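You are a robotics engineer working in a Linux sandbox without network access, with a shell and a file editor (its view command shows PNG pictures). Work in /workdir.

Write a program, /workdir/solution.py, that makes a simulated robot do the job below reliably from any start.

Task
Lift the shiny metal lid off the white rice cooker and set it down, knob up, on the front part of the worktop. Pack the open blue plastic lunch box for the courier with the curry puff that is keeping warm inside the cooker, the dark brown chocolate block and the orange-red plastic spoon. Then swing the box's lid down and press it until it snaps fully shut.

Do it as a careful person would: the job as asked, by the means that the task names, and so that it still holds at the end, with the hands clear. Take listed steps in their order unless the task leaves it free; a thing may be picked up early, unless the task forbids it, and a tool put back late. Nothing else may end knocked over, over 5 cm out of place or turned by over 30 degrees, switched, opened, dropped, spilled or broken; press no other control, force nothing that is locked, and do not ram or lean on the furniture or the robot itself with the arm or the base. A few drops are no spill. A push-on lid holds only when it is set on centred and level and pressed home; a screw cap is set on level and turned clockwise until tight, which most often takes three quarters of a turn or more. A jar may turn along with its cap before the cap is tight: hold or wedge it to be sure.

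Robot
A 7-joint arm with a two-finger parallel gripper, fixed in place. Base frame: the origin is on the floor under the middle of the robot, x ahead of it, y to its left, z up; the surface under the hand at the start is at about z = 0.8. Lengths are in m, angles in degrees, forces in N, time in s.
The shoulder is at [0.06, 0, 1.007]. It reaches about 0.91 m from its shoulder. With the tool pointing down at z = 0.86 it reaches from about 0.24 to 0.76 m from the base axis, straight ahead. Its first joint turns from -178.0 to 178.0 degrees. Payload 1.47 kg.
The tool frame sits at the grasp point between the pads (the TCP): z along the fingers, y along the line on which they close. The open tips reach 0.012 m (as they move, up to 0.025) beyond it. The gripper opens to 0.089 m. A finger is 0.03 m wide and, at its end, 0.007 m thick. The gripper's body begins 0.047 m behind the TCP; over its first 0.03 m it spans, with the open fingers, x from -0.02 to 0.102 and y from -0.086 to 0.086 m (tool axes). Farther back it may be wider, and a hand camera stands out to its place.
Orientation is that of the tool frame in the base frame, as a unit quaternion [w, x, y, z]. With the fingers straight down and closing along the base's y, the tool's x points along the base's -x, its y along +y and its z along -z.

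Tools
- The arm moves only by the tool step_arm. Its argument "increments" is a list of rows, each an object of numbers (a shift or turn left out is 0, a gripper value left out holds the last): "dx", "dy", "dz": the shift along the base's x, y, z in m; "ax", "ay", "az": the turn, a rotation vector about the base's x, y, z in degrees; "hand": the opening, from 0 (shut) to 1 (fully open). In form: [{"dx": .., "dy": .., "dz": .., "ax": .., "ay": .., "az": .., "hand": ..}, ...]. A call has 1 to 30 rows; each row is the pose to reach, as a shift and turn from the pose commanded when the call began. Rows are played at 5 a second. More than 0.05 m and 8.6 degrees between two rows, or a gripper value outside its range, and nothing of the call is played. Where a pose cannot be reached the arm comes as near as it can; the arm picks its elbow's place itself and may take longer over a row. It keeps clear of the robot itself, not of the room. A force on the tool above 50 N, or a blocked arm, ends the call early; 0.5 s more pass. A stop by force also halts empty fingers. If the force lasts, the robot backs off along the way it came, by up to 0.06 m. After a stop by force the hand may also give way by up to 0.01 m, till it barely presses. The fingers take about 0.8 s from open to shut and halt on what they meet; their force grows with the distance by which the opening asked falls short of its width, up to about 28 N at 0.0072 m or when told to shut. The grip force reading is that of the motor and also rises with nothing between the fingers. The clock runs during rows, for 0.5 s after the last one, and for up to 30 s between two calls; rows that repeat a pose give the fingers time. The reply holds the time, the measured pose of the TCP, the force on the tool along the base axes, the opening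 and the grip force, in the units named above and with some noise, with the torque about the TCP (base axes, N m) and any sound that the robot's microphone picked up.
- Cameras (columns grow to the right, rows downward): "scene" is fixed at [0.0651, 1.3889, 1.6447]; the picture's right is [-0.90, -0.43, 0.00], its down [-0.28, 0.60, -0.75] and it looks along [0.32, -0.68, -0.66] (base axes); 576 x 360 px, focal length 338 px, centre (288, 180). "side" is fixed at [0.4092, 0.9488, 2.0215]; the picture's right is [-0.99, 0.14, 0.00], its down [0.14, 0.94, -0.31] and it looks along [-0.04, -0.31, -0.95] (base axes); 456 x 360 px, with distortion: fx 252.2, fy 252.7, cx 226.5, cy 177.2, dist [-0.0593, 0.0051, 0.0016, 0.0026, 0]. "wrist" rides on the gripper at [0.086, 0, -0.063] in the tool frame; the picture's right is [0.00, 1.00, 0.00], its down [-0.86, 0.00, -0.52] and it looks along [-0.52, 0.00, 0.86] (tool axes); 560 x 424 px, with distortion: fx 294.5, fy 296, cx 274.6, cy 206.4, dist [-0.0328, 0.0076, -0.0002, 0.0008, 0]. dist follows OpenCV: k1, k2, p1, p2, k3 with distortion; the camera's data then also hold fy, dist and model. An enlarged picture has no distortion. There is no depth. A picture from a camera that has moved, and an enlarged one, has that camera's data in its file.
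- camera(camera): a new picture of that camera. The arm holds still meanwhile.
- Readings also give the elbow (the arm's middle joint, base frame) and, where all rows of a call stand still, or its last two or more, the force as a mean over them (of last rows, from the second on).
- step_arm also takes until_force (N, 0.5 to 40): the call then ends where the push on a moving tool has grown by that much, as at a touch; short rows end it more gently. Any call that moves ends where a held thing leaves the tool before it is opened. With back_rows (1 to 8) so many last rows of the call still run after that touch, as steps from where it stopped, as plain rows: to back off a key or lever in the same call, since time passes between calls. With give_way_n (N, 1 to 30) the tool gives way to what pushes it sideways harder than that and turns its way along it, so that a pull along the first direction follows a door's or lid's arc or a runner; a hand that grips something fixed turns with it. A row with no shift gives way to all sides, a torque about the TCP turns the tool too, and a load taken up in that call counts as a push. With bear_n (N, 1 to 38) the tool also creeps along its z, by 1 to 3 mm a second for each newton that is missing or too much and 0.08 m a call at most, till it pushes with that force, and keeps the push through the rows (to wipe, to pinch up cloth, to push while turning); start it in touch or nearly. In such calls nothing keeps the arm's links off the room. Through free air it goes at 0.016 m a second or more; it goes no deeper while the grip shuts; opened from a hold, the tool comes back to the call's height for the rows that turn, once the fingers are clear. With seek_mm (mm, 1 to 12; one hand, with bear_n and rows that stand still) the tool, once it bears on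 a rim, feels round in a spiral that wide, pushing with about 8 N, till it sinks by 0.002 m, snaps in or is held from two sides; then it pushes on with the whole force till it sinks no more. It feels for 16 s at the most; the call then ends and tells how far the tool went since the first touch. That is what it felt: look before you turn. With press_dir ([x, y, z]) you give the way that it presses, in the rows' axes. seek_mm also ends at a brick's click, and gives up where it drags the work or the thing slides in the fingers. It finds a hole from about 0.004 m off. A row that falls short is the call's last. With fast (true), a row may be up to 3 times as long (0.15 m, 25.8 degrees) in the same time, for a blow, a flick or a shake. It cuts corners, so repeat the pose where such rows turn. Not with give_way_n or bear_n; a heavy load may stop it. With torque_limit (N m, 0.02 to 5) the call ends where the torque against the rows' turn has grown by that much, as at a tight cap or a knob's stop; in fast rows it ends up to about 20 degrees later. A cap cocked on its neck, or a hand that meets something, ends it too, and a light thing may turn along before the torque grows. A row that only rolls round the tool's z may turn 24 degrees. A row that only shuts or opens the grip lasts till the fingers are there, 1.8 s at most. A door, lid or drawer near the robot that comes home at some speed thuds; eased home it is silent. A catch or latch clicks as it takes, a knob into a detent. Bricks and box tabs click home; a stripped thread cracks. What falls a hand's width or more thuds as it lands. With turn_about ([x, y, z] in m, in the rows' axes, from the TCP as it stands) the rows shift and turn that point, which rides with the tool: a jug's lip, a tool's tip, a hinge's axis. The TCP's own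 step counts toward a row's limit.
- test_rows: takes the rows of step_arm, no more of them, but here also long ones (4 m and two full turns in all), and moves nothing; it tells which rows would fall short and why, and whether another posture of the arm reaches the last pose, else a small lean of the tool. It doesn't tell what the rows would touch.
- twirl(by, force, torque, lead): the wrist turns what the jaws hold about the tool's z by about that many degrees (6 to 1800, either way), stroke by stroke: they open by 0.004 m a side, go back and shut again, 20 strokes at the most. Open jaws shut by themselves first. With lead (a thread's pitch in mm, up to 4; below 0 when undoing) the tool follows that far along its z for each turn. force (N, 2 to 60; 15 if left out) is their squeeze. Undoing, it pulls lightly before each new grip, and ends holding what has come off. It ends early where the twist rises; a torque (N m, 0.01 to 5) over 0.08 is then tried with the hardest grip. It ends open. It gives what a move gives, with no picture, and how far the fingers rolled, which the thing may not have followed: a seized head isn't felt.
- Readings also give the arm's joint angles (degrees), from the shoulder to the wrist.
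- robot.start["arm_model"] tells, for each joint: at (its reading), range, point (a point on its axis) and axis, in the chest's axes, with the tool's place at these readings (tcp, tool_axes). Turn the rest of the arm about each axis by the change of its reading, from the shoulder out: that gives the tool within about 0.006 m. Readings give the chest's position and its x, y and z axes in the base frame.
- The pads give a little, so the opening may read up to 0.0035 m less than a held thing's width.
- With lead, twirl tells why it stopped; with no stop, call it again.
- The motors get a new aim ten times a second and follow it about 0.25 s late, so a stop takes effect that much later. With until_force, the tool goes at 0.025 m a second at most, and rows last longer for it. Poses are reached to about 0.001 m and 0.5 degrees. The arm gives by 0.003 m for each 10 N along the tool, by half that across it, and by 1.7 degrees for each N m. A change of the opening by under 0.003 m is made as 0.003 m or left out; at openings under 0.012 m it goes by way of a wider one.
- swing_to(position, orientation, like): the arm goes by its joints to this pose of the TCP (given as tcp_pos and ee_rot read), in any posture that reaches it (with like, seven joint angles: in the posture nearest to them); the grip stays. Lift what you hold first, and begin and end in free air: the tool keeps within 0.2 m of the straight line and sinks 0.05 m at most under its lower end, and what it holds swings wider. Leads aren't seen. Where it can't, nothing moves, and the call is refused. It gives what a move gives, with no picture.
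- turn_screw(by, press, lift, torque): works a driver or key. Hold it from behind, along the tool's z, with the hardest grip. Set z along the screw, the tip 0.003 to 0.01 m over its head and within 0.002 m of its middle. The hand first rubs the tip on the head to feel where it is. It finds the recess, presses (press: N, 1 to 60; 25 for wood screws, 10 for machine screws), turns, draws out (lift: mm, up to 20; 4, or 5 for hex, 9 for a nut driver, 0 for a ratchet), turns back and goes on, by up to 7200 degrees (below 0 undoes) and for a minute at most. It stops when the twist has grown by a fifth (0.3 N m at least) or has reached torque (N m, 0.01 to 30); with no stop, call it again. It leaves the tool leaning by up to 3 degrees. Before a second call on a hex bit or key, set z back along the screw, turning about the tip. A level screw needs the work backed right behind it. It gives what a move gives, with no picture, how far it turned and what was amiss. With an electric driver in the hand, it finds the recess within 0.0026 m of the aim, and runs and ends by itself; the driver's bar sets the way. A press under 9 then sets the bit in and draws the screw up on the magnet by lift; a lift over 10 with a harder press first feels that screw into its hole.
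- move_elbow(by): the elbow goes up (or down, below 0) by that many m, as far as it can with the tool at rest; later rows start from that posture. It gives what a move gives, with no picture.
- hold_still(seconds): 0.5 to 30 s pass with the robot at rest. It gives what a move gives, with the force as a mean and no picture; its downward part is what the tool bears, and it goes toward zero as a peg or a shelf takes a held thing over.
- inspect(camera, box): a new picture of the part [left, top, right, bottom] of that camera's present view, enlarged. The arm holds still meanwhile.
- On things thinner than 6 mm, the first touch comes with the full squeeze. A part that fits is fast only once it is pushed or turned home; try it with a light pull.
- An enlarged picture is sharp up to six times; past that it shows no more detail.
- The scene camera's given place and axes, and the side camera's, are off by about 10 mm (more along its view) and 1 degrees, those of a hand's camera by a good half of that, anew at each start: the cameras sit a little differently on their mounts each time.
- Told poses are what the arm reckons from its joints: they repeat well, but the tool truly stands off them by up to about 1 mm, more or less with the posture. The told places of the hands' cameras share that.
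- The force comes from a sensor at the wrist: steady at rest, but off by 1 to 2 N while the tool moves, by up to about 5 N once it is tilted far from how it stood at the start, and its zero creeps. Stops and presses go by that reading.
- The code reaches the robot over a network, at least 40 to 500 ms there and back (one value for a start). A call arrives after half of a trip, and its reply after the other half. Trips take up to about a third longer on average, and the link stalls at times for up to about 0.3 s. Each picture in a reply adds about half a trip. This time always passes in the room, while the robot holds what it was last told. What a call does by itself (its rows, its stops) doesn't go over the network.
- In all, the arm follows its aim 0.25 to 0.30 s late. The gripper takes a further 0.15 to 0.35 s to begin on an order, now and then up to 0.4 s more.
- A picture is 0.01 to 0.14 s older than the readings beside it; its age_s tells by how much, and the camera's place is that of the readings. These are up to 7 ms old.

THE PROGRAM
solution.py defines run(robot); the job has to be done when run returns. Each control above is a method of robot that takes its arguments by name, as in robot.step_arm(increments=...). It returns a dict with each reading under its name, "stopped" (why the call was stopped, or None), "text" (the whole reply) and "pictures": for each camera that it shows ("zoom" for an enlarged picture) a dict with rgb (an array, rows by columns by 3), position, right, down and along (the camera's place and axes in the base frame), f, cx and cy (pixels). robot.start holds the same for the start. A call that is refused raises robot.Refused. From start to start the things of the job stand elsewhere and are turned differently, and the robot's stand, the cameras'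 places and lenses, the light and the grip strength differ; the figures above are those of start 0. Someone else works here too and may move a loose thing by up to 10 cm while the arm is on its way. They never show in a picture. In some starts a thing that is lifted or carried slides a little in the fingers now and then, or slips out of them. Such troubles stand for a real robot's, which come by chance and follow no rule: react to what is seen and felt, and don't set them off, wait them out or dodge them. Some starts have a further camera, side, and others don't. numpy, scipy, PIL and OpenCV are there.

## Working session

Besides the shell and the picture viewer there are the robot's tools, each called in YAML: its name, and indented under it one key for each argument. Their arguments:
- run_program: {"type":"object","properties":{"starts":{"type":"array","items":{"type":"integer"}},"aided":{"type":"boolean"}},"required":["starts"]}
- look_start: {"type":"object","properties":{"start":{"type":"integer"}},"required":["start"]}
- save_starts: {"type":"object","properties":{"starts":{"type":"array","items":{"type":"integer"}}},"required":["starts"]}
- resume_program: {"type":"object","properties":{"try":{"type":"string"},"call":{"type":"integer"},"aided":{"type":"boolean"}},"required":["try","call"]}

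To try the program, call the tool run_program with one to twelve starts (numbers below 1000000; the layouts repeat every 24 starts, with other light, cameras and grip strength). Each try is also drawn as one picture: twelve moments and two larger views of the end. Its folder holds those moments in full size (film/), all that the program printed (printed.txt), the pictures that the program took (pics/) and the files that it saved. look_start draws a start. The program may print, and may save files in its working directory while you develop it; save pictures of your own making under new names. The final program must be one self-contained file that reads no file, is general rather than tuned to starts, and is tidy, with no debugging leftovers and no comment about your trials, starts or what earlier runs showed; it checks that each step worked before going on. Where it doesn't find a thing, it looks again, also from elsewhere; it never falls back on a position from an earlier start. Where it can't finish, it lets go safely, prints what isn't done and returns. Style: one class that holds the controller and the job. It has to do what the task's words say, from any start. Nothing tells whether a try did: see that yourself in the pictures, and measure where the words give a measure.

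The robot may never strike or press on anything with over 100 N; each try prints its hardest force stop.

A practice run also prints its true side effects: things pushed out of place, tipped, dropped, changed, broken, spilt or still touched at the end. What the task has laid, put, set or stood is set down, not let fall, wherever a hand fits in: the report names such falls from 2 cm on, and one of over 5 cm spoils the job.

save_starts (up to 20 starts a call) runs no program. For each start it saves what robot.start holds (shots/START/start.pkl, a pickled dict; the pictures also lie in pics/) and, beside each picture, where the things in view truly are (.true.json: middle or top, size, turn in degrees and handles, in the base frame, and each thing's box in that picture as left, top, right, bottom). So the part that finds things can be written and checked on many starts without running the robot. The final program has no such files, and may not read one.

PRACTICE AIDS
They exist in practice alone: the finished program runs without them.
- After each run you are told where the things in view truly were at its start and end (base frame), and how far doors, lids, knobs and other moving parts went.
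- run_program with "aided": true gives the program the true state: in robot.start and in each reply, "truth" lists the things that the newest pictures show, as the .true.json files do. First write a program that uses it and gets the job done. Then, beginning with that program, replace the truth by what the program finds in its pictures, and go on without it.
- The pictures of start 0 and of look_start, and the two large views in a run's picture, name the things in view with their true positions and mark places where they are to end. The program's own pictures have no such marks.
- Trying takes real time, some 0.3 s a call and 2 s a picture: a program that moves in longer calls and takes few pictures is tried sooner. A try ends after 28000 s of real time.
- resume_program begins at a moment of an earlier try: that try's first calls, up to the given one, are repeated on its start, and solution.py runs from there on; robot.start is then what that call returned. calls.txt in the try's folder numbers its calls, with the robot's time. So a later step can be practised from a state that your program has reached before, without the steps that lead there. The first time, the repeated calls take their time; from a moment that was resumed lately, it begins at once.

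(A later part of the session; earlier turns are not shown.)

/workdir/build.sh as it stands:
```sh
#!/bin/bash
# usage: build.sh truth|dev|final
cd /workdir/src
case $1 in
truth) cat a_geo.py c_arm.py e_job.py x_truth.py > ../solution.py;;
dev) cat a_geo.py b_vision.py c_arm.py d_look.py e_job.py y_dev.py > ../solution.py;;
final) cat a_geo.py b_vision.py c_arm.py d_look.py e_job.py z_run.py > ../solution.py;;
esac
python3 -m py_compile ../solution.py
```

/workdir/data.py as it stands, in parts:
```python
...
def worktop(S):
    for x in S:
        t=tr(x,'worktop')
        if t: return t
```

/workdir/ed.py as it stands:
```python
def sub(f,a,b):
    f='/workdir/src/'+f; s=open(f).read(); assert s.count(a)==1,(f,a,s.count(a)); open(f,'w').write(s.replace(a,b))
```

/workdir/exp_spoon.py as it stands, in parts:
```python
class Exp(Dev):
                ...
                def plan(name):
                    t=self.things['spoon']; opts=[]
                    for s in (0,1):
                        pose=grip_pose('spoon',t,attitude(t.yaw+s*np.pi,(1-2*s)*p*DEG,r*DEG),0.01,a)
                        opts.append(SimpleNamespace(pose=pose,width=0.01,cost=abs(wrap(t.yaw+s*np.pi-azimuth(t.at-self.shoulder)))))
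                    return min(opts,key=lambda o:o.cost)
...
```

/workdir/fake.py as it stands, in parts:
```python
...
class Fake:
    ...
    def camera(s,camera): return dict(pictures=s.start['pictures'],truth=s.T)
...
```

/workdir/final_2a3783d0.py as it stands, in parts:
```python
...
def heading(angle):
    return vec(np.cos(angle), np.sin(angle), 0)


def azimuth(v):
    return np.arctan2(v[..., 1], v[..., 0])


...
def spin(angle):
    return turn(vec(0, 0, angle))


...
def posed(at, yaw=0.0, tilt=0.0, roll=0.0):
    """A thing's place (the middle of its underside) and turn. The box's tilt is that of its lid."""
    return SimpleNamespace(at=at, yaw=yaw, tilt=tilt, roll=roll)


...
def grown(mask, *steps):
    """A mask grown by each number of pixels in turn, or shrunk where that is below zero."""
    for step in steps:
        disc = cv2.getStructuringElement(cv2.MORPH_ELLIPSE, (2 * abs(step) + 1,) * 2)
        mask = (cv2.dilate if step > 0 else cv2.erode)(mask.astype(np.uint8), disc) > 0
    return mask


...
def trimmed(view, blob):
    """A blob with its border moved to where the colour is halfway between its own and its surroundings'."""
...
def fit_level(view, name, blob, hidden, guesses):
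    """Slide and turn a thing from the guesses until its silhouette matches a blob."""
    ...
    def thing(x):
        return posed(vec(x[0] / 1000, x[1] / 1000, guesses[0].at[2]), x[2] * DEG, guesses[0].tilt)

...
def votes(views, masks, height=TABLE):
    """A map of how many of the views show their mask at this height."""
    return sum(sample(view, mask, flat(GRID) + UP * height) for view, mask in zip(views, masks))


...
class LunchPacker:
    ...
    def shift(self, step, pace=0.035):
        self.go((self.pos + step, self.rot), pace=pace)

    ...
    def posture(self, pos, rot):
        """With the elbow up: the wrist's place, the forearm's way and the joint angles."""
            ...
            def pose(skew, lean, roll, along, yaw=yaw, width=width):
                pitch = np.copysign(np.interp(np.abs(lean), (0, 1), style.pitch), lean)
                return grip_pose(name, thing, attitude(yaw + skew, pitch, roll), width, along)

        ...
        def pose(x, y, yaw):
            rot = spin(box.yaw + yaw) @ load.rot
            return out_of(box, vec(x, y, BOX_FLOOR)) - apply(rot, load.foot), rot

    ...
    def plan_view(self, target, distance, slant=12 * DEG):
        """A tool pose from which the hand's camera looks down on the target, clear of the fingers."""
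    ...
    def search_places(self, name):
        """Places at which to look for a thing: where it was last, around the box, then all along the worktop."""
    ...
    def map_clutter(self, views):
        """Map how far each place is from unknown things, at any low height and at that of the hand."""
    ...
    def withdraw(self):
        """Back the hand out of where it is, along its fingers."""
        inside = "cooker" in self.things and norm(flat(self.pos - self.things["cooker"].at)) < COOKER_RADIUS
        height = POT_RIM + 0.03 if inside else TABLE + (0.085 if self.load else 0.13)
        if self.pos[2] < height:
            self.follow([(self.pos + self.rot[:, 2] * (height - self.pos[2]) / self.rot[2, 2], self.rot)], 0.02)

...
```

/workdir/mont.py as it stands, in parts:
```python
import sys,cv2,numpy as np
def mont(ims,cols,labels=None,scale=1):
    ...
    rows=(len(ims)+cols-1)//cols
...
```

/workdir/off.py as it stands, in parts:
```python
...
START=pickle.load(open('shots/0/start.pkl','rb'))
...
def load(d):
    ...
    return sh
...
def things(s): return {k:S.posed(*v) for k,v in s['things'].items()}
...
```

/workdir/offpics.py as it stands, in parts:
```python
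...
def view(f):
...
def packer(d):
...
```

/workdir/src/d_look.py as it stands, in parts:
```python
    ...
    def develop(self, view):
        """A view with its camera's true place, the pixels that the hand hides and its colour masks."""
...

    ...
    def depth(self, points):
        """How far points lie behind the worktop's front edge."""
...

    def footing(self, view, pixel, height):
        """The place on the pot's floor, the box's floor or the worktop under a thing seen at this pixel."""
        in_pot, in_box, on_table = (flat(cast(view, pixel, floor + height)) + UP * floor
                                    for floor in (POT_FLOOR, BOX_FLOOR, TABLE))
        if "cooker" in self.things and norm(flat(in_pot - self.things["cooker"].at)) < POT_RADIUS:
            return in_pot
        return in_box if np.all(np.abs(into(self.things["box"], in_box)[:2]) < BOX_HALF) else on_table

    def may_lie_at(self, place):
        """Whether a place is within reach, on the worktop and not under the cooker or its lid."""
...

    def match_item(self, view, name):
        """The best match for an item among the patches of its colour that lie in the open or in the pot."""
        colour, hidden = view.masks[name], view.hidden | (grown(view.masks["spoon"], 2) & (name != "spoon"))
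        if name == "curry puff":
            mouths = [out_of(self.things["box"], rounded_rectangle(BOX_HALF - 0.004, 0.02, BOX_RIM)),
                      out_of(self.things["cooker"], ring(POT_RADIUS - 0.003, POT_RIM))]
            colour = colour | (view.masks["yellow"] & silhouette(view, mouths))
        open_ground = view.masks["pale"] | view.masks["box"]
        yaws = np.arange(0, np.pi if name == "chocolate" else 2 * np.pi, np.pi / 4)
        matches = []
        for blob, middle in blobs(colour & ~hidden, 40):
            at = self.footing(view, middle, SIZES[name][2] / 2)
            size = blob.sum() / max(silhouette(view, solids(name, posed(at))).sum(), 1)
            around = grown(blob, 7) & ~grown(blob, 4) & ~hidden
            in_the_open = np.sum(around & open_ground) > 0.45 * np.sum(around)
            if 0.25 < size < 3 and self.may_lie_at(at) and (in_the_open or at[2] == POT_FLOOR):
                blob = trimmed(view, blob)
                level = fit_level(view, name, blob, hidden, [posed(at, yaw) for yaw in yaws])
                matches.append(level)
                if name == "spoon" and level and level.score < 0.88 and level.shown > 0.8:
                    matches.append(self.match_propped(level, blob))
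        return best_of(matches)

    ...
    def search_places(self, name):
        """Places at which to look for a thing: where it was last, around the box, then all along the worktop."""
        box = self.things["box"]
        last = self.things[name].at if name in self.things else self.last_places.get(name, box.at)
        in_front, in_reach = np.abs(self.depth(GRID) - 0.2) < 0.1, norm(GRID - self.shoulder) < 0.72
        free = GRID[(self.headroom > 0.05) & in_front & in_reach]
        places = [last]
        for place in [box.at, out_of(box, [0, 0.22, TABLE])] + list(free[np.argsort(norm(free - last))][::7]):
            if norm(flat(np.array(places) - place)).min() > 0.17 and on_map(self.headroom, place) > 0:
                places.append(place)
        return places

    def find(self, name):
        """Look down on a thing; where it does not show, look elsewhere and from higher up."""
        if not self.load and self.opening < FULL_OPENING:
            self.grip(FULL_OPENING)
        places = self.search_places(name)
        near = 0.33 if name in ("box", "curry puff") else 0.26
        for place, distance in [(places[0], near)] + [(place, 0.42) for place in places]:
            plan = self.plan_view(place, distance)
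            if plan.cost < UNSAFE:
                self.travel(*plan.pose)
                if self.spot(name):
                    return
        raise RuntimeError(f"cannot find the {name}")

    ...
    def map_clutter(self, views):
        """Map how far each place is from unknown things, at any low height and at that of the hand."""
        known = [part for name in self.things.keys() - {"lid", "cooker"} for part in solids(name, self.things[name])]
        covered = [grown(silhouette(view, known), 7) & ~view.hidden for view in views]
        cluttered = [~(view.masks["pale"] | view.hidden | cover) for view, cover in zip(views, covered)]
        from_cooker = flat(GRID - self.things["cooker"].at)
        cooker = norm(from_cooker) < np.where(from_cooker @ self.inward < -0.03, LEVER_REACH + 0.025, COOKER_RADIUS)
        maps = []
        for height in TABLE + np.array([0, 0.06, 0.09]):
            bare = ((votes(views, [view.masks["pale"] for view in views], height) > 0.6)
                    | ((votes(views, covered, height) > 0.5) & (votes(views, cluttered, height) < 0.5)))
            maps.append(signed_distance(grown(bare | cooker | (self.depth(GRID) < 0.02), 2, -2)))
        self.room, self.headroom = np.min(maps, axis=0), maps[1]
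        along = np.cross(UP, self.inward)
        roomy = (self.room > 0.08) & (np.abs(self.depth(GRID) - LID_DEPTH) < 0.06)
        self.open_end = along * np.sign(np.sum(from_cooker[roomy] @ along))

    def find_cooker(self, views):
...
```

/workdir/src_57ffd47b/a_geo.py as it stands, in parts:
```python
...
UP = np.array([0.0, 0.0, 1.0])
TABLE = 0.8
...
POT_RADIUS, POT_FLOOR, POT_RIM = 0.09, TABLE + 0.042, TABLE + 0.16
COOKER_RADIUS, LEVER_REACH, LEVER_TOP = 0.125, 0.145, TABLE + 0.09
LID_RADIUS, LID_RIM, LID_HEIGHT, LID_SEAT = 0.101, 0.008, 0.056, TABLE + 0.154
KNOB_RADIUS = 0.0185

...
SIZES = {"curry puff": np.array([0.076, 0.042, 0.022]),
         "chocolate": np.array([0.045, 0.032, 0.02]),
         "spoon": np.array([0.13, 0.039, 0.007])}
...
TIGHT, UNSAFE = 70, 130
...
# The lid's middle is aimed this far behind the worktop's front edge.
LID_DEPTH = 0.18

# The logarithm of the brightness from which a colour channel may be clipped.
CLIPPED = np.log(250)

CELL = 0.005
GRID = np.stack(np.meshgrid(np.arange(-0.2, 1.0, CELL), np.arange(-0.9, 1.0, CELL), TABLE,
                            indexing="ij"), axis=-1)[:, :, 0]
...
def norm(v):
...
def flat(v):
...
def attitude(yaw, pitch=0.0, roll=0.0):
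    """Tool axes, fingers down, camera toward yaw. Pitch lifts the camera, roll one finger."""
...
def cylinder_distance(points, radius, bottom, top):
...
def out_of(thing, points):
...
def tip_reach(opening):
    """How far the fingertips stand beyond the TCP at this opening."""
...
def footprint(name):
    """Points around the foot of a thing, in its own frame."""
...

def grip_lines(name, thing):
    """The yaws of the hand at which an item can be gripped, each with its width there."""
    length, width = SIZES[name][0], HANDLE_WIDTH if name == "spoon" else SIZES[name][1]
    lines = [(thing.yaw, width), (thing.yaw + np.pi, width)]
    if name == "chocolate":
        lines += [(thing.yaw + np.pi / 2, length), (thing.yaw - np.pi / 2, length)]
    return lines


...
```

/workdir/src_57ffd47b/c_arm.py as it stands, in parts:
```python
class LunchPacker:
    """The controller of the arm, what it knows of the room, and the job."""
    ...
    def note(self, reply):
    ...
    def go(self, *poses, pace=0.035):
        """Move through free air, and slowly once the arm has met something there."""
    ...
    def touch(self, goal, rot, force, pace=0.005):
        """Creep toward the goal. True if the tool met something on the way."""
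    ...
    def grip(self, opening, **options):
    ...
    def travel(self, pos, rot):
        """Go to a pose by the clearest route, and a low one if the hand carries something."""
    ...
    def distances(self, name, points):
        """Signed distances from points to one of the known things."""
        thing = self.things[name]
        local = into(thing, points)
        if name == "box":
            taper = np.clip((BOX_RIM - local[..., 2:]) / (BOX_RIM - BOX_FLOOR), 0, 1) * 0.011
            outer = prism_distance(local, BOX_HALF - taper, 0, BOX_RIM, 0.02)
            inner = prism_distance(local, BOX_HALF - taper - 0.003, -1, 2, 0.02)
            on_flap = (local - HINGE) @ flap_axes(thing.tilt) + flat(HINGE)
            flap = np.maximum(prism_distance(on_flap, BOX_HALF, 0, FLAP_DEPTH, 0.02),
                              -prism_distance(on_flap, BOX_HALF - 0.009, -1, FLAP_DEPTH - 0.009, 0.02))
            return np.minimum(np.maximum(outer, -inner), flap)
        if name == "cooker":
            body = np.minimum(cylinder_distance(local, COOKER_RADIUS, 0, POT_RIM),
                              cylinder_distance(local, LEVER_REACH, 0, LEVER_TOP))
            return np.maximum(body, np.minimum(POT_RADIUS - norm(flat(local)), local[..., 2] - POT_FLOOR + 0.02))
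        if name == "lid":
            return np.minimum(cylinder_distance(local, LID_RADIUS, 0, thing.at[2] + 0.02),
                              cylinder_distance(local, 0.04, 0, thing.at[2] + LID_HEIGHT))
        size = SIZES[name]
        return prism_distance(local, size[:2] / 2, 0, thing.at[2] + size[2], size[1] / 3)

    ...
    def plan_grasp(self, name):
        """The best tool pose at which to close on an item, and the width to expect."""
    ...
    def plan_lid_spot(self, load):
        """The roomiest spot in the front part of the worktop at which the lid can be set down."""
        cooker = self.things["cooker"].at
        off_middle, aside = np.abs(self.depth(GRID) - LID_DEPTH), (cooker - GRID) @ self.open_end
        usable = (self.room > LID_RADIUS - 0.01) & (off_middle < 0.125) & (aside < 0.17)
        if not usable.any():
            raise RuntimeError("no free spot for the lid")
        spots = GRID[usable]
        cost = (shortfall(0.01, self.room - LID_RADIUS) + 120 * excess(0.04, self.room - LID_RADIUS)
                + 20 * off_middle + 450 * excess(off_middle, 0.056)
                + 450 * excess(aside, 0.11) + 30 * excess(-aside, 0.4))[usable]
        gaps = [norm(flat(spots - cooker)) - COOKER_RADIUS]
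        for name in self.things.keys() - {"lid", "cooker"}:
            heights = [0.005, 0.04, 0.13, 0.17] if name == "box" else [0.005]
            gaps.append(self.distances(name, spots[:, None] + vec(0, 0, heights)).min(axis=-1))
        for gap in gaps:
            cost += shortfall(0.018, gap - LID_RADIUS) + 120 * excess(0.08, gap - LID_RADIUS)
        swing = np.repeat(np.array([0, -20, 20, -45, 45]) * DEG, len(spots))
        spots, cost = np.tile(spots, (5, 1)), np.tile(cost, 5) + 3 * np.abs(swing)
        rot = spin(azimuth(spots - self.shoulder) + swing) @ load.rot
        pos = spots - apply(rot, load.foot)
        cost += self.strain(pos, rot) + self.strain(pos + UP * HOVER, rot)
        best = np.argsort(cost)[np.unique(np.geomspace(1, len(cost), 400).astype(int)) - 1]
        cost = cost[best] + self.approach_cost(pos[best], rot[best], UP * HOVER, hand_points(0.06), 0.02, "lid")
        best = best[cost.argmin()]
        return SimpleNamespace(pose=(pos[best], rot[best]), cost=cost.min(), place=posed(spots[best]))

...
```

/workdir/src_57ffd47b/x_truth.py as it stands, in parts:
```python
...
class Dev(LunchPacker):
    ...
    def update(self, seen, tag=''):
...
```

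View /workdir/v/a.png

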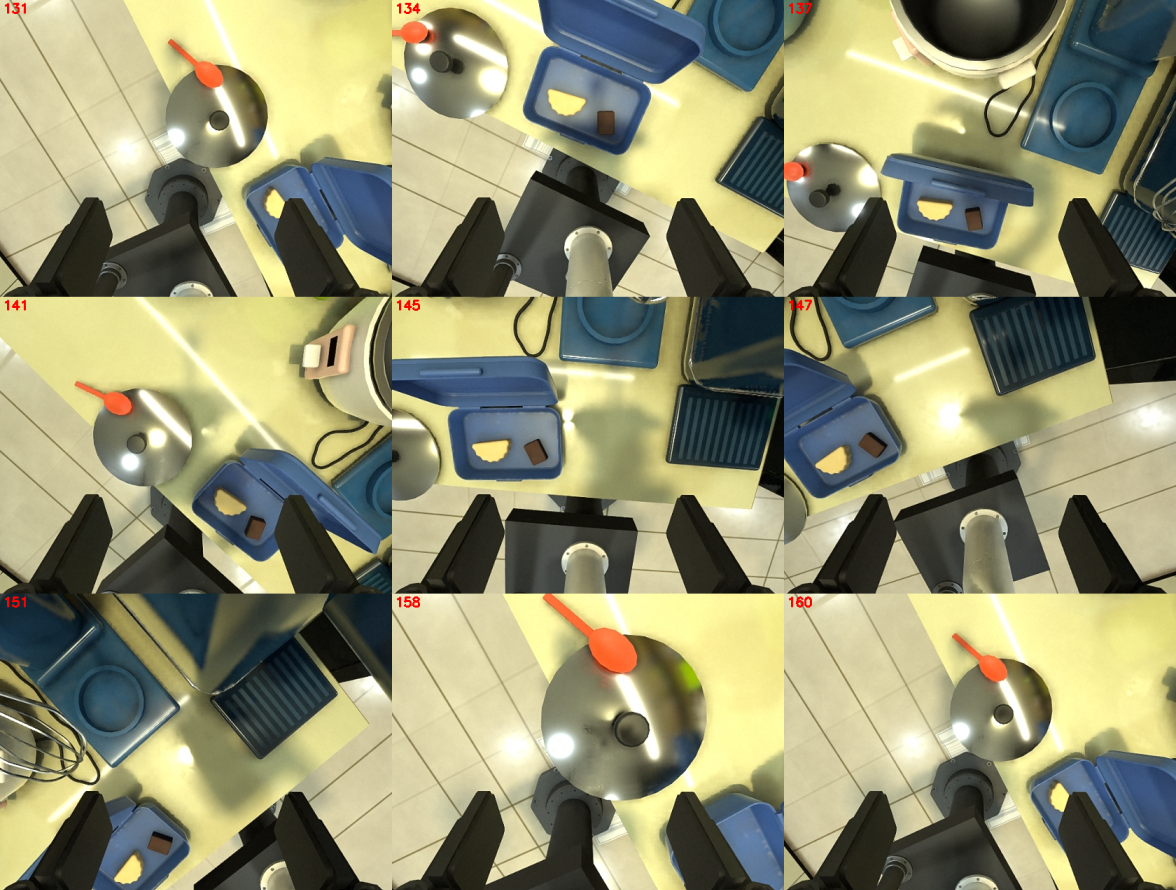

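```bash
cd /workdir && cat > t_175.py <<'EOF'
import offpics,solution as S,numpy as np,glob,cv2,json
from mont import mont
l=offpics.packer('runs/042_start175')
l.things['cooker']=S.posed(np.array([0.74,0.245,0.954])); l.map_clutter(l.views)
l.things['lid']=S.posed(np.array([0.335,0.433,0.8])); l.last_places['spoon']=np.array([0.33,0.5,0.8])
for p in l.search_places('spoon'):
    pl=l.plan_view(p,0.42); a=l.posture(*pl.pose)
    print(p.round(2),round(pl.cost,1),pl.pose[0].round(3),'eye',(pl.pose[0]+pl.pose[1]@l.camera_place).round(2),(a.joints/S.DEG).round())
ims=[];labs=[]
for d in('174','176'):
    P=sorted(glob.glob(f'runs/042_start{d}/pics/*wrist.png'))
    P=[p for p in P if json.load(open(p[:-4]+'.json'))['position'][0]>0.58 and int(p[-13:-10])>45][:6]
    ims+=[cv2.imread(p) for p in P]; labs+=[d+':'+p[-13:-10] for p in P]
cv2.imwrite('v/a.png',mont(ims,6,labs,0.45))
EOF
python3 t_175.py
```

```text
[0.33 0.5  0.8 ] 0.0 [0.304 0.442 1.133] eye [0.33 0.49 1.22] [ 61. -10.  -0. 107.   1.  63.  -1.]
[0.39 0.18 0.8 ] 0.0 [0.334 0.149 1.133] eye [0.39 0.18 1.22] [ 29. -47.  -0. 134.   0.  74.   0.]
[0.61 0.2  0.8 ] 0.0 [0.548 0.18  1.133] eye [0.61 0.2  1.22] [ 20.  -7.  -0. 103.   0.  64.  -0.]
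[0.44 0.37 0.8 ] 0.0 [0.395 0.33  1.133] eye [0.44 0.37 1.22] [ 45. -16.  -0. 112.  -1.  65.   1.]
[0.48 0.04 0.8 ] 0.0 [0.423 0.035 1.134] eye [0.48 0.04 1.22] [  6. -36.  -0. 128.  -1.  70.   1.]
[ 0.55 -0.12  0.8 ] 1.5 [ 0.473 -0.067  1.125] eye [ 0.52 -0.1   1.22] [ -2. -28.  -0. 126. -16.  62.  37.]
```

View /workdir/v/a.png

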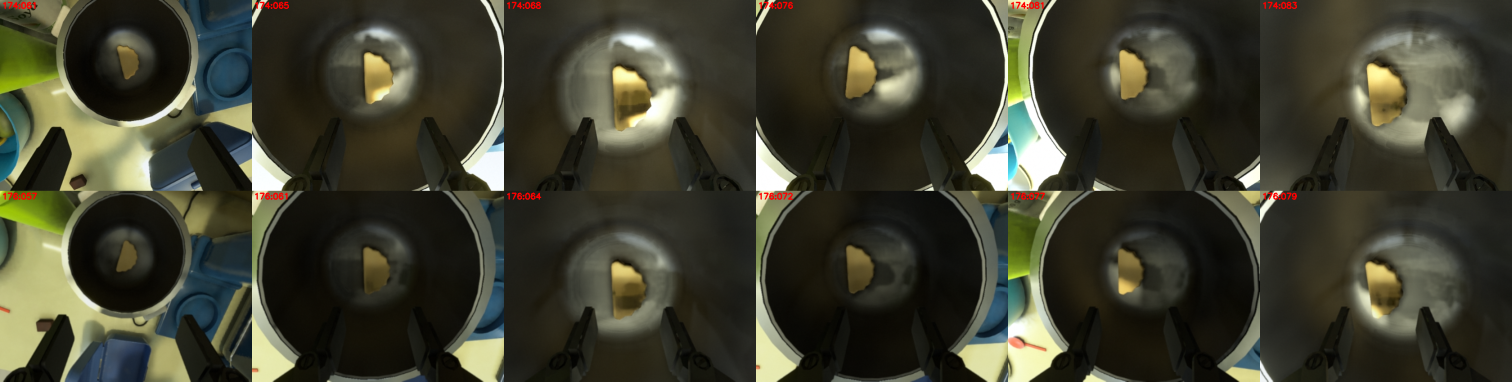

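```bash
cd /workdir && cat > solution.py <<'EOF'
def run(robot):
    print(robot.start["text"][:900])
EOF
python3 -c "
import off; print(off.START['arm_model']['range'])"
```

```text
[[-175.0, 175.0], [-116.0, 118.0], [-175.0, 175.0], [-3.0, 181.0], [-175.0, 175.0], [-95.0, 178.0], [-175.0, 175.0]]
```

resume_program:
  try: "042_start175"
  call: 122

```text
start 175: the program ran to its end; ended at 271 s after 0 calls; force stops 0; side effects: soup spoon was let fall 5 cm into its place; picture: runs/043_start175/film.png
truly, at the start (base frame, m): rice cooker lid middle [0.74, 0.245, 0.982], turned -135.0 degrees; worktop top [0.45, 0.58, 0.8], turned 180.0 degrees; lunch box top [0.388, 0.178, 0.804], turned -84.0 degrees; chocolate block middle [0.467, 0.386, 0.81], turned -13.0 degrees; soup spoon middle [0.369, 0.615, 0.803], turned -76.0 degrees; lunch box lid middle [0.499, 0.189, 0.91], turned to 105.0 degrees (shut 0.0, open 105.0); water temperature dial middle [0.405, -0.24, 1.165], turned to 0.0 degrees (shut 0.0, open 240.0); dispenser tap middle [0.452, -0.24, 1.231], turned to 0.0 degrees (shut 0.0, open 60.0); mixer whisk middle [0.597, 0.0, 1.078], turned to -0.0 degrees (shut 0.0, open 360.0); mixer head middle [0.779, 0.0, 1.142], turned to 52.0 degrees (shut 0.0, open 52.0)
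truly, at the end (base frame, m): rice cooker lid middle [0.335, 0.433, 0.828], turned -51.0 degrees; worktop top [0.45, 0.58, 0.8], turned 180.0 degrees; curry puff middle [0.367, 0.213, 0.815], turned 101.0 degrees; lunch box top [0.388, 0.178, 0.804], turned -84.0 degrees; chocolate block middle [0.372, 0.126, 0.814], turned -151.0 degrees; soup spoon middle [0.343, 0.544, 0.815], turned -68.0 degrees; lunch box lid middle [0.499, 0.189, 0.91], turned to 105.0 degrees (shut 0.0, open 105.0); water temperature dial middle [0.405, -0.24, 1.165], turned to 0.0 degrees (shut 0.0, open 240.0); dispenser tap middle [0.452, -0.24, 1.231], turned to 0.0 degrees (shut 0.0, open 60.0); mixer whisk middle [0.597, 0.0, 1.078], turned to -0.0 degrees (shut 0.0, open 360.0); lunch box middle [0.388, 0.178, 0.821], turned -84.0 degrees; mixer head middle [0.779, 0.0, 1.142], turned to 52.0 degrees (shut 0.0, open 52.0)
truly, parts that move: lunch box lid turns from 0 (shut) to 105 (open) degrees: 105 at the start, 105 to 105 on the way, 105 at the end; water temperature dial turns from 0 (shut) to 240 (open) degrees: 0 at the start, 0 to 0 on the way, 0 at the end; dispenser tap turns from 0 (shut) to 60 (open) degrees: 0 at the start, 0 to 0 on the way, 0 at the end; mixer whisk turns from 0 (shut) to 360 (open) degrees: -0 at the start, -0 to -0 on the way, -0 at the end; mixer head turns from 0 (shut) to 52 (open) degrees: 52 at the start, 52 to 52 on the way, 52 at the end; cook lever turns from 0 (shut) to 16 (open) degrees: -0 at the start, -0 to -0 on the way, -0 at the end; pot cupboard right door turns from 0 (shut) to 92 (open) degrees: 0 at the start, 0 to 0 on the way, 0 at the end; pot cupboard left door turns from 0 (shut) to 92 (open) degrees: 0 at the start, 0 to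 0 on the way, 0 at the end
clock: 270.8
tcp_pos: [0.3709, -0.1346, 1.0943]
ee_rot: [0.064, 0.954, -0.196, 0.219]
force: [10.1, 20.3, -0.4]
ft_torque: [-2.33, 1.39, 1.3]
grip_width: 0.0887
grasp_force: 0.1
joint angles: [1.5, -51.3, -15.5, 143.8, -22.1, 62.0, 18.5]
elbow: [-0.137, -0.0192, 1.23]
joints allow a turn about the tool's z of: [80.0, -230.0]
chest position: [0.0003, 0.0007, 1.0072]
chest axes: [[1.0, 0.0, -0.0004], [0.0, 1.0, -0.0008], [0.0004, 0.0008, 1.0]]
```

```bash
cd /workdir; cat src/a_geo.py src/b_vision.py src/c_arm.py > solution.py && cat >> solution.py <<'EOF'

def run(robot):
    if "wrist" not in robot.start["pictures"]:
        robot.start["pictures"] = robot.camera(camera="wrist")["pictures"]
    p = LunchPacker.__new__(LunchPacker); p.robot = robot; p.has_knocked = False; p.note(robot.start)
    p.grip(0)
    c = np.array([0.335, 0.433, 0.8]); rot = attitude(np.pi / 2)
    p.go((c + [0.13, 0, 0.14], rot))
    for r in (0.125, 0.104, 0.095, 0.085, 0.07, 0.055, 0.042):
        p.go((c + [r, 0, 0.06], rot), pace=0.02)
        p.touch(c + [r, 0, 0.015], rot, 2, 0.002)
        print(r - 0.007, round(p.pos[2] - tip_reach(0) - 0.8, 4), p.reply["force"])
        p.go((c + [r, 0, 0.06], rot), pace=0.02)
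EOF
```

```text
(no output)
```

resume_program:
  try: "042_start175"
  call: 101

```text
start 175: the program ran to its end; ended at 277 s after 23 calls; force stops 0; side effects: soup spoon was let fall 5 cm into its place; picture: runs/044_start175/film.png
truly, at the start (base frame, m): rice cooker lid middle [0.74, 0.245, 0.982], turned -135.0 degrees; worktop top [0.45, 0.58, 0.8], turned 180.0 degrees; lunch box top [0.388, 0.178, 0.804], turned -84.0 degrees; chocolate block middle [0.467, 0.386, 0.81], turned -13.0 degrees; soup spoon middle [0.369, 0.615, 0.803], turned -76.0 degrees; lunch box lid middle [0.499, 0.189, 0.91], turned to 105.0 degrees (shut 0.0, open 105.0); water temperature dial middle [0.405, -0.24, 1.165], turned to 0.0 degrees (shut 0.0, open 240.0); dispenser tap middle [0.452, -0.24, 1.231], turned to 0.0 degrees (shut 0.0, open 60.0); mixer whisk middle [0.597, 0.0, 1.078], turned to -0.0 degrees (shut 0.0, open 360.0); mixer head middle [0.779, 0.0, 1.142], turned to 52.0 degrees (shut 0.0, open 52.0)
truly, at the end (base frame, m): rice cooker lid middle [0.334, 0.433, 0.828], turned -51.0 degrees; worktop top [0.45, 0.58, 0.8], turned 180.0 degrees; curry puff middle [0.367, 0.213, 0.815], turned 101.0 degrees; lunch box top [0.388, 0.178, 0.804], turned -84.0 degrees; chocolate block middle [0.372, 0.126, 0.814], turned -151.0 degrees; soup spoon middle [0.362, 0.562, 0.808], turned -45.0 degrees; lunch box lid middle [0.499, 0.189, 0.91], turned to 105.0 degrees (shut 0.0, open 105.0); lunch box middle [0.388, 0.178, 0.821], turned -84.0 degrees; cook lever middle [0.648, 0.337, 0.871], turned to -0.0 degrees (shut 0.0, open 16.0); mango middle [0.679, 0.584, 0.837], turned 165.0 degrees; mango middle [0.671, 0.626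, 0.888], turned -160.0 degrees; mango middle [0.637, 0.679, 0.842], turned -92.0 degrees; blue basin middle [0.675, 0.655, 0.849], turned 180.0 degrees; rice cooker middle [0.737, 0.248, 0.875], turned -135.0 degrees; rice cooker pot middle [0.74, 0.245, 0.899], turned -135.0 degrees; green canister middle [0.785, 0.44, 0.92], turned 180.0 degrees
truly, parts that move: lunch box lid turns from 0 (shut) to 105 (open) degrees: 105 at the start, 105 to 105 on the way, 105 at the end; water temperature dial turns from 0 (shut) to 240 (open) degrees: 0 at the start, 0 to 0 on the way, 0 at the end; dispenser tap turns from 0 (shut) to 60 (open) degrees: 0 at the start, 0 to 0 on the way, 0 at the end; mixer whisk turns from 0 (shut) to 360 (open) degrees: -0 at the start, -0 to -0 on the way, -0 at the end; mixer head turns from 0 (shut) to 52 (open) degrees: 52 at the start, 52 to 52 on the way, 52 at the end; cook lever turns from 0 (shut) to 16 (open) degrees: -0 at the start, -0 to -0 on the way, -0 at the end; pot cupboard right door turns from 0 (shut) to 92 (open) degrees: 0 at the start, 0 to 0 on the way, 0 at the end; pot cupboard left door turns from 0 (shut) to 92 (open) degrees: 0 at the start, 0 to 0 on the way, 0 at the end
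0.118 0.0 [-0.3, -0.1, 0.9]
0.09699999999999999 0.0099 [0.3, -0.1, 0.4]
0.088 0.0128 [0.1, -0.3, 0.3]
0.078 0.016 [0.0, -0.4, 1.0]
0.063 0.0204 [-0.1, 0.0, 0.3]
0.048 0.0235 [0.2, -0.1, 0.6]
0.035 0.0241 [0.1, 0.2, 0.3]
```

```bash
cd /workdir && python3 - <<'EOF'
from ed import sub
sub('a_geo.py','''LID_RADIUS, LID_RIM, LID_HEIGHT, LID_SEAT = 0.101, 0.008, 0.056, TABLE + 0.154
''','''LID_RADIUS, LID_RIM, LID_DOME, LID_HEIGHT, LID_SEAT = 0.101, 0.008, 0.027, 0.056, TABLE + 0.154
''')
sub('a_geo.py','''def grip_lines(name, thing):''','''def dome_height(radius):
    """How high the lid's dome stands over its foot, this far from its middle."""
    return LID_DOME - (LID_DOME - LID_RIM) * np.minimum(radius / LID_RADIUS, 1) ** 2


def resting_on(lid, name, thing):
    """An item's pose, raised and tilted so that it rests on the lid and the worktop around it."""
    points = footprint(name)
    radius = norm(flat(out_of(thing, points) - lid.at))
    ground = TABLE + dome_height(radius) * (radius < LID_RADIUS)
    slope = np.polyfit(points[:, 0], ground, 1)[0]
    return posed(flat(thing.at) + UP * np.max(ground - slope * points[:, 0]), thing.yaw, slope)


def grip_lines(name, thing):''')
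sub('c_arm.py','''            return np.minimum(cylinder_distance(local, LID_RADIUS, 0, thing.at[2] + 0.02),
                              cylinder_distance(local, 0.04, 0, thing.at[2] + LID_HEIGHT))
''','''            return np.minimum(cylinder_distance(local, LID_RADIUS, 0, thing.at[2] + dome_height(norm(flat(local)))),
                              cylinder_distance(local, KNOB_RADIUS + 0.008, 0, thing.at[2] + LID_HEIGHT))
''')
sub('c_arm.py','''        off_middle, aside = np.abs(self.depth(GRID) - LID_DEPTH), (cooker - GRID) @ self.open_end
        usable = (self.room > LID_RADIUS - 0.01) & (off_middle < 0.125) & (aside < 0.17)
''','''        off_middle, aside = np.abs(self.depth(GRID) - LID_DEPTH), self.aside(GRID)
        usable = (self.room > LID_RADIUS - 0.01) & (off_middle < 0.125) & (aside < MOST_ASIDE)
''')
sub('a_geo.py','''LID_DEPTH = 0.18
''','''LID_DEPTH = 0.18

# The lid and the search for a thing stay within this distance past the cooker, toward the crowded end.
MOST_ASIDE = 0.17
''')
sub('d_look.py','''    def footing(self, view, pixel, height):''','''    def aside(self, points):
        """How far points lie past the cooker, toward the crowded end of the worktop."""
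        return (self.things["cooker"].at - points) @ self.open_end

    def footing(self, view, pixel, height):''')
sub('d_look.py','''    def match_item(self, view, name):
        """The best match for an item among the patches of its colour that lie in the open or in the pot."""
''','''    def may_be_on_lid(self, name, place):
        """Whether an item was lost near this place, and would touch the lid that lies there on the worktop."""
        lid = self.things.get("lid")
        return (lid is not None and norm(place - lid.at) < LID_RADIUS + SIZES[name][0] / 2
                and name in self.last_places and norm(place - self.last_places[name]) < 0.15)

    def match_item(self, view, name):
        """The best match for an item among the patches of its colour in the open, in the pot or on the lid."""
''')
sub('d_look.py','''            if 0.25 < size < 3 and self.may_lie_at(at) and (in_the_open or at[2] == POT_FLOOR):
                blob = trimmed(view, blob)
                level = fit_level(view, name, blob, hidden, [posed(at, yaw) for yaw in yaws])
                matches.append(level)
''','''            on_lid = at[2] == TABLE and self.may_be_on_lid(name, at)
            if 0.25 < size < 3 and (on_lid or (self.may_lie_at(at) and (in_the_open or at[2] == POT_FLOOR))):
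                blob = trimmed(view, blob)
                level = fit_level(view, name, blob, hidden, [posed(at, yaw) for yaw in yaws])
                if level and on_lid:
                    level = fit_level(view, name, blob, hidden, [resting_on(self.things["lid"], name, level)])
                matches.append(level)
''')
sub('d_look.py','''        free = GRID[(self.headroom > 0.05) & in_front & in_reach]
''','''        free = GRID[(self.headroom > 0.1) & in_front & in_reach & (self.aside(GRID) < MOST_ASIDE)]
''')
sub('d_look.py','''            if plan.cost < UNSAFE:
                self.travel(*plan.pose)
''','''            if plan.cost < (UNSAFE if place is places[0] else TIGHT / 2):
                self.travel(*plan.pose)
''')
EOF
./build.sh dev && cat > t_175.py <<'EOF'
import offpics,solution as S,numpy as np
l=offpics.packer('runs/042_start175')
l.things['cooker']=S.posed(np.array([0.74,0.245,0.954])); l.map_clutter(l.views)
l.things['lid']=S.posed(np.array([0.335,0.433,0.8])); l.last_places['spoon']=np.array([0.31,0.48,0.8])
for p in l.search_places('spoon'): print(p.round(2),round(l.plan_view(p,0.42).cost,1),end='; ')
print()
for v in l.all:
    if v.name in('128','131','134','141'):
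        m=l.match_item(l.develop(v),'spoon'); print(v.name,m and (m.at.round(3),round(m.yaw/S.DEG),round(m.tilt/S.DEG),round(m.score,2),round(m.shown,2)))
l.things['spoon']=m; p=l.plan_grasp('spoon'); print(p.cost,p.pose[0])
EOF
python3 t_175.py
```

```text
[0.31 0.48 0.8 ] 0.0; [0.39 0.18 0.8 ] 0.0; [0.61 0.2  0.8 ] 0.0; [0.45 0.38 0.8 ] 0.0; [0.38 0.01 0.8 ] 0.3; 
128 (array([0.343, 0.545, 0.812]), 293, 9, np.float64(0.94), np.float32(0.93))
131 (array([0.342, 0.545, 0.812]), 293, 9, np.float64(0.95), np.float32(1.0))
134 (array([0.368, 0.485, 0.82 ]), 110, -11, np.float64(0.66), np.float32(1.0))
141 (array([0.343, 0.544, 0.811]), -67, 9, np.float64(0.93), np.float32(1.0))
29.729110974233155 [0.33484631 0.56368762 0.83657791]
```

```bash
cd /workdir && cat > t_open.py <<'EOF'
import sys,glob,numpy as np,off,solution as S
from multiprocessing import Pool
def one(d):
    try: l=off.packer(d)
    except Exception as e: return None
    c=[s['things']['cooker'] for s in l.sh if 'cooker' in s['things']]
    if not c: return None
    l.things['cooker']=S.posed(*c[-1]); l.map_clutter(l.views)
    along=np.cross(S.UP,l.inward); y=S.flat(S.GRID-l.things['cooker'].at)@along
    band=np.abs(l.depth(S.GRID)-S.LID_DEPTH)<0.06; wide=np.abs(l.depth(S.GRID)-S.LID_DEPTH)<0.12
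    out=[]
    for m in [(l.room>0.08)&band,(l.room>0.02)&band,(l.room>0.02)&wide,(l.headroom>0.08)&band,(l.headroom>0.04)&wide]:
        out.append(y[m].mean() if m.any() else 0)
    return d,out
if __name__=='__main__':
    ds=[d[:-9] for d in sorted(glob.glob('runs/0[234]*/maps.pkl'))][-72:]
    with Pool(2) as p: R=[r for r in p.map(one,ds) if r]
    A=np.array([r[1] for r in R]); print(len(R),'wrong',(A<=0).sum(0),'min',A.min(0).round(2),'p10',np.percentile(A,10,axis=0).round(2))
    for d,o in R:
        if min(o)<0.03: print(d,np.round(o,2))
EOF
OMP_NUM_THREADS=1 timeout 570 python3 t_open.py
```

```text
72 wrong [5 3 2 0 1] min [-0.09 -0.07 -0.1   0.   -0.12] p10 [0.05 0.1  0.08 0.13 0.08]
runs/024_start23 [-0.03  0.    0.    0.04  0.01]
runs/024_start7 [0.01 0.11 0.09 0.1  0.12]
runs/029_start117 [-0.09 -0.   -0.02  0.    0.  ]
runs/029_start127 [-0.02  0.09  0.06  0.09  0.1 ]
runs/030_start141 [-0.05 -0.01  0.01  0.04  0.01]
runs/036_start253 [ 0.11 -0.07 -0.1   0.05 -0.12]
runs/036_start263 [-0.03  0.09  0.08  0.13  0.12]
runs/036_start279 [0.02 0.12 0.1  0.14 0.13]
```

```bash
cd /workdir && python3 - <<'EOF'
s=open('t_open.py').read()
s=s.replace("for m in [(l.room>0.08)&band,(l.room>0.02)&band,(l.room>0.02)&wide,(l.headroom>0.08)&band,(l.headroom>0.04)&wide]:",
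"top=S.votes(l.views,[v.masks['worktop'] for v in l.views])>0.5; top2=S.votes(l.views,[S.grown(v.masks['worktop'],-4) for v in l.views])>0.5; near=np.abs(y)<0.7; w3=np.abs(l.depth(S.GRID)-0.25)<0.2\n    for m in [top&wide,top&wide&near,top2&wide&near,top&w3&near,top&wide&near&(l.headroom>0.04)]:")
s=s.replace("[-72:]","[-110:]").replace("min(o)<0.03","min(o)<0.06")
open('t_open2.py','w').write(s)
EOF
OMP_NUM_THREADS=1 timeout 575 python3 t_open2.py
```

```text
97 wrong [1 0 0 0 0] min [-0.04  0.01  0.    0.02  0.05] p10 [0.04 0.07 0.07 0.05 0.11]
runs/022_start11 [0.01 0.06 0.07 0.05 0.07]
runs/022_start13 [0.03 0.1  0.11 0.07 0.13]
runs/022_start7 [0.01 0.02 0.01 0.02 0.06]
runs/024_start15 [0.05 0.06 0.06 0.04 0.13]
runs/024_start17 [0.08 0.08 0.08 0.06 0.15]
runs/024_start21 [0.03 0.06 0.06 0.05 0.05]
runs/024_start7 [0.   0.01 0.   0.02 0.06]
runs/026_start113 [0.08 0.08 0.09 0.06 0.15]
runs/029_start113 [0.08 0.08 0.09 0.06 0.15]
runs/029_start117 [0.03 0.07 0.07 0.05 0.05]
runs/029_start127 [0.06 0.06 0.06 0.04 0.1 ]
runs/030_start132 [0.07 0.06 0.06 0.05 0.12]
runs/030_start133 [0.04 0.11 0.13 0.1  0.17]
runs/030_start137 [0.08 0.07 0.09 0.04 0.13]
runs/030_start141 [0.04 0.1  0.1  0.08 0.13]
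runs/036_start204 [0.03 0.03 0.03 0.04 0.06]
runs/036_start253 [-0.04  0.1   0.15  0.1   0.1 ]
runs/036_start278 [0.06 0.07 0.07 0.04 0.12]
runs/036_start279 [0.01 0.06 0.06 0.04 0.1 ]
runs/041_start133 [0.04 0.11 0.13 0.1  0.17]
```

```bash
cd /workdir && python3 - <<'EOF'
from ed import sub
sub('d_look.py','''        roomy = (self.room > 0.08) & (np.abs(self.depth(GRID) - LID_DEPTH) < 0.06)
        self.open_end = along * np.sign(np.sum(from_cooker[roomy] @ along))
''','''        free = (votes(views, [view.masks["worktop"] for view in views]) > 0.5) & (self.headroom > 0.04)
        offsets = from_cooker[free & (np.abs(self.depth(GRID) - LID_DEPTH) < 0.12)] @ along
        self.open_end = along * np.sign(np.sum(offsets[np.abs(offsets) < 0.7]))
''')
sub('d_look.py','''        """Map how far each place is from unknown things, at any low height and at that of the hand."""''',
'''        """Map how far each place is from unknown things, low down and at hand height, and find the open end."""''')
EOF
./build.sh dev && python3 t_175.py | head -1 && cat > t_open3.py <<'EOF'
import sys,glob,numpy as np,off,offpics,solution as S
from multiprocessing import Pool
def one(d):
    try: l=off.packer(d)
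    except Exception as e: return None
    c=[s for s in l.sh if {'cooker','spoon','chocolate','lid'}<=s['things'].keys()]
    if not c: return None
    views=l.views+[l.develop(off.view(s)) for s in l.sh if s['tag']=='overview']
    l.things.update({k:v for k,v in off.things(c[0]).items() if k!='box'}); l.map_clutter(views)
    along=np.cross(S.UP,l.inward); y=S.flat(S.GRID-l.things['cooker'].at)@along
    m=(S.votes(views,[v.masks['worktop'] for v in views])>0.5)&(l.headroom>0.04)&(np.abs(l.depth(S.GRID)-S.LID_DEPTH)<0.12)&(np.abs(y)<0.7)
    return d,l.open_end@along,y[m].mean()
if __name__=='__main__':
    ds=[d[:-9] for d in sorted(glob.glob('runs/0[234]*/maps.pkl'))][-110:]
    with Pool(2) as p: R=[r for r in p.map(one,ds) if r]
    print(len(R),sum(r[1]<0.9 for r in R),np.sort([r[2] for r in R])[:5].round(2))
EOF
OMP_NUM_THREADS=1 timeout 560 python3 t_open3.py
cat > dropper.py <<'EOF'


class Dropper(Dev):
    def pick(self, name):
        super().pick(name)
        self.done = getattr(self, 'done', set())
        if name != 'lid' and name not in self.done:
            self.done.add(name)
            rng = np.random.default_rng(int(self.robot.start['pictures']['wrist']['rgb'].sum()) % 100000 + len(name))
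            lid = self.things['lid']
            r, a = rng.uniform(0.055, 0.1), azimuth(self.inward) + rng.uniform(-1.6, 1.6)
            self.withdraw()
            rot = spin(azimuth(lid.at - self.shoulder) - azimuth(self.pos - self.shoulder)) @ self.rot
            goal = lid.at + heading(a) * r + UP * 0.065 - rot @ self.load.foot
            self.travel(goal + UP * 0.03, rot)
            self.touch(goal - UP * 0.025, rot, 2)
            print(f'released {name} on purpose at r {r:.3f}')
            self.grip(self.reply['grip_width'] + 0.02)
            self.shift(UP * 0.04)
            raise RuntimeError('released')

def run(robot):
    Dropper(robot).run()
EOF
cat dropper.py >> solution.py
```

```text
[0.31 0.48 0.8 ] 0.0; [0.39 0.18 0.8 ] 0.0; [0.61 0.2  0.8 ] 0.0; [0.47 0.41 0.8 ] 0.0; 
95 0 [0.06 0.07 0.07 0.08 0.09]
```

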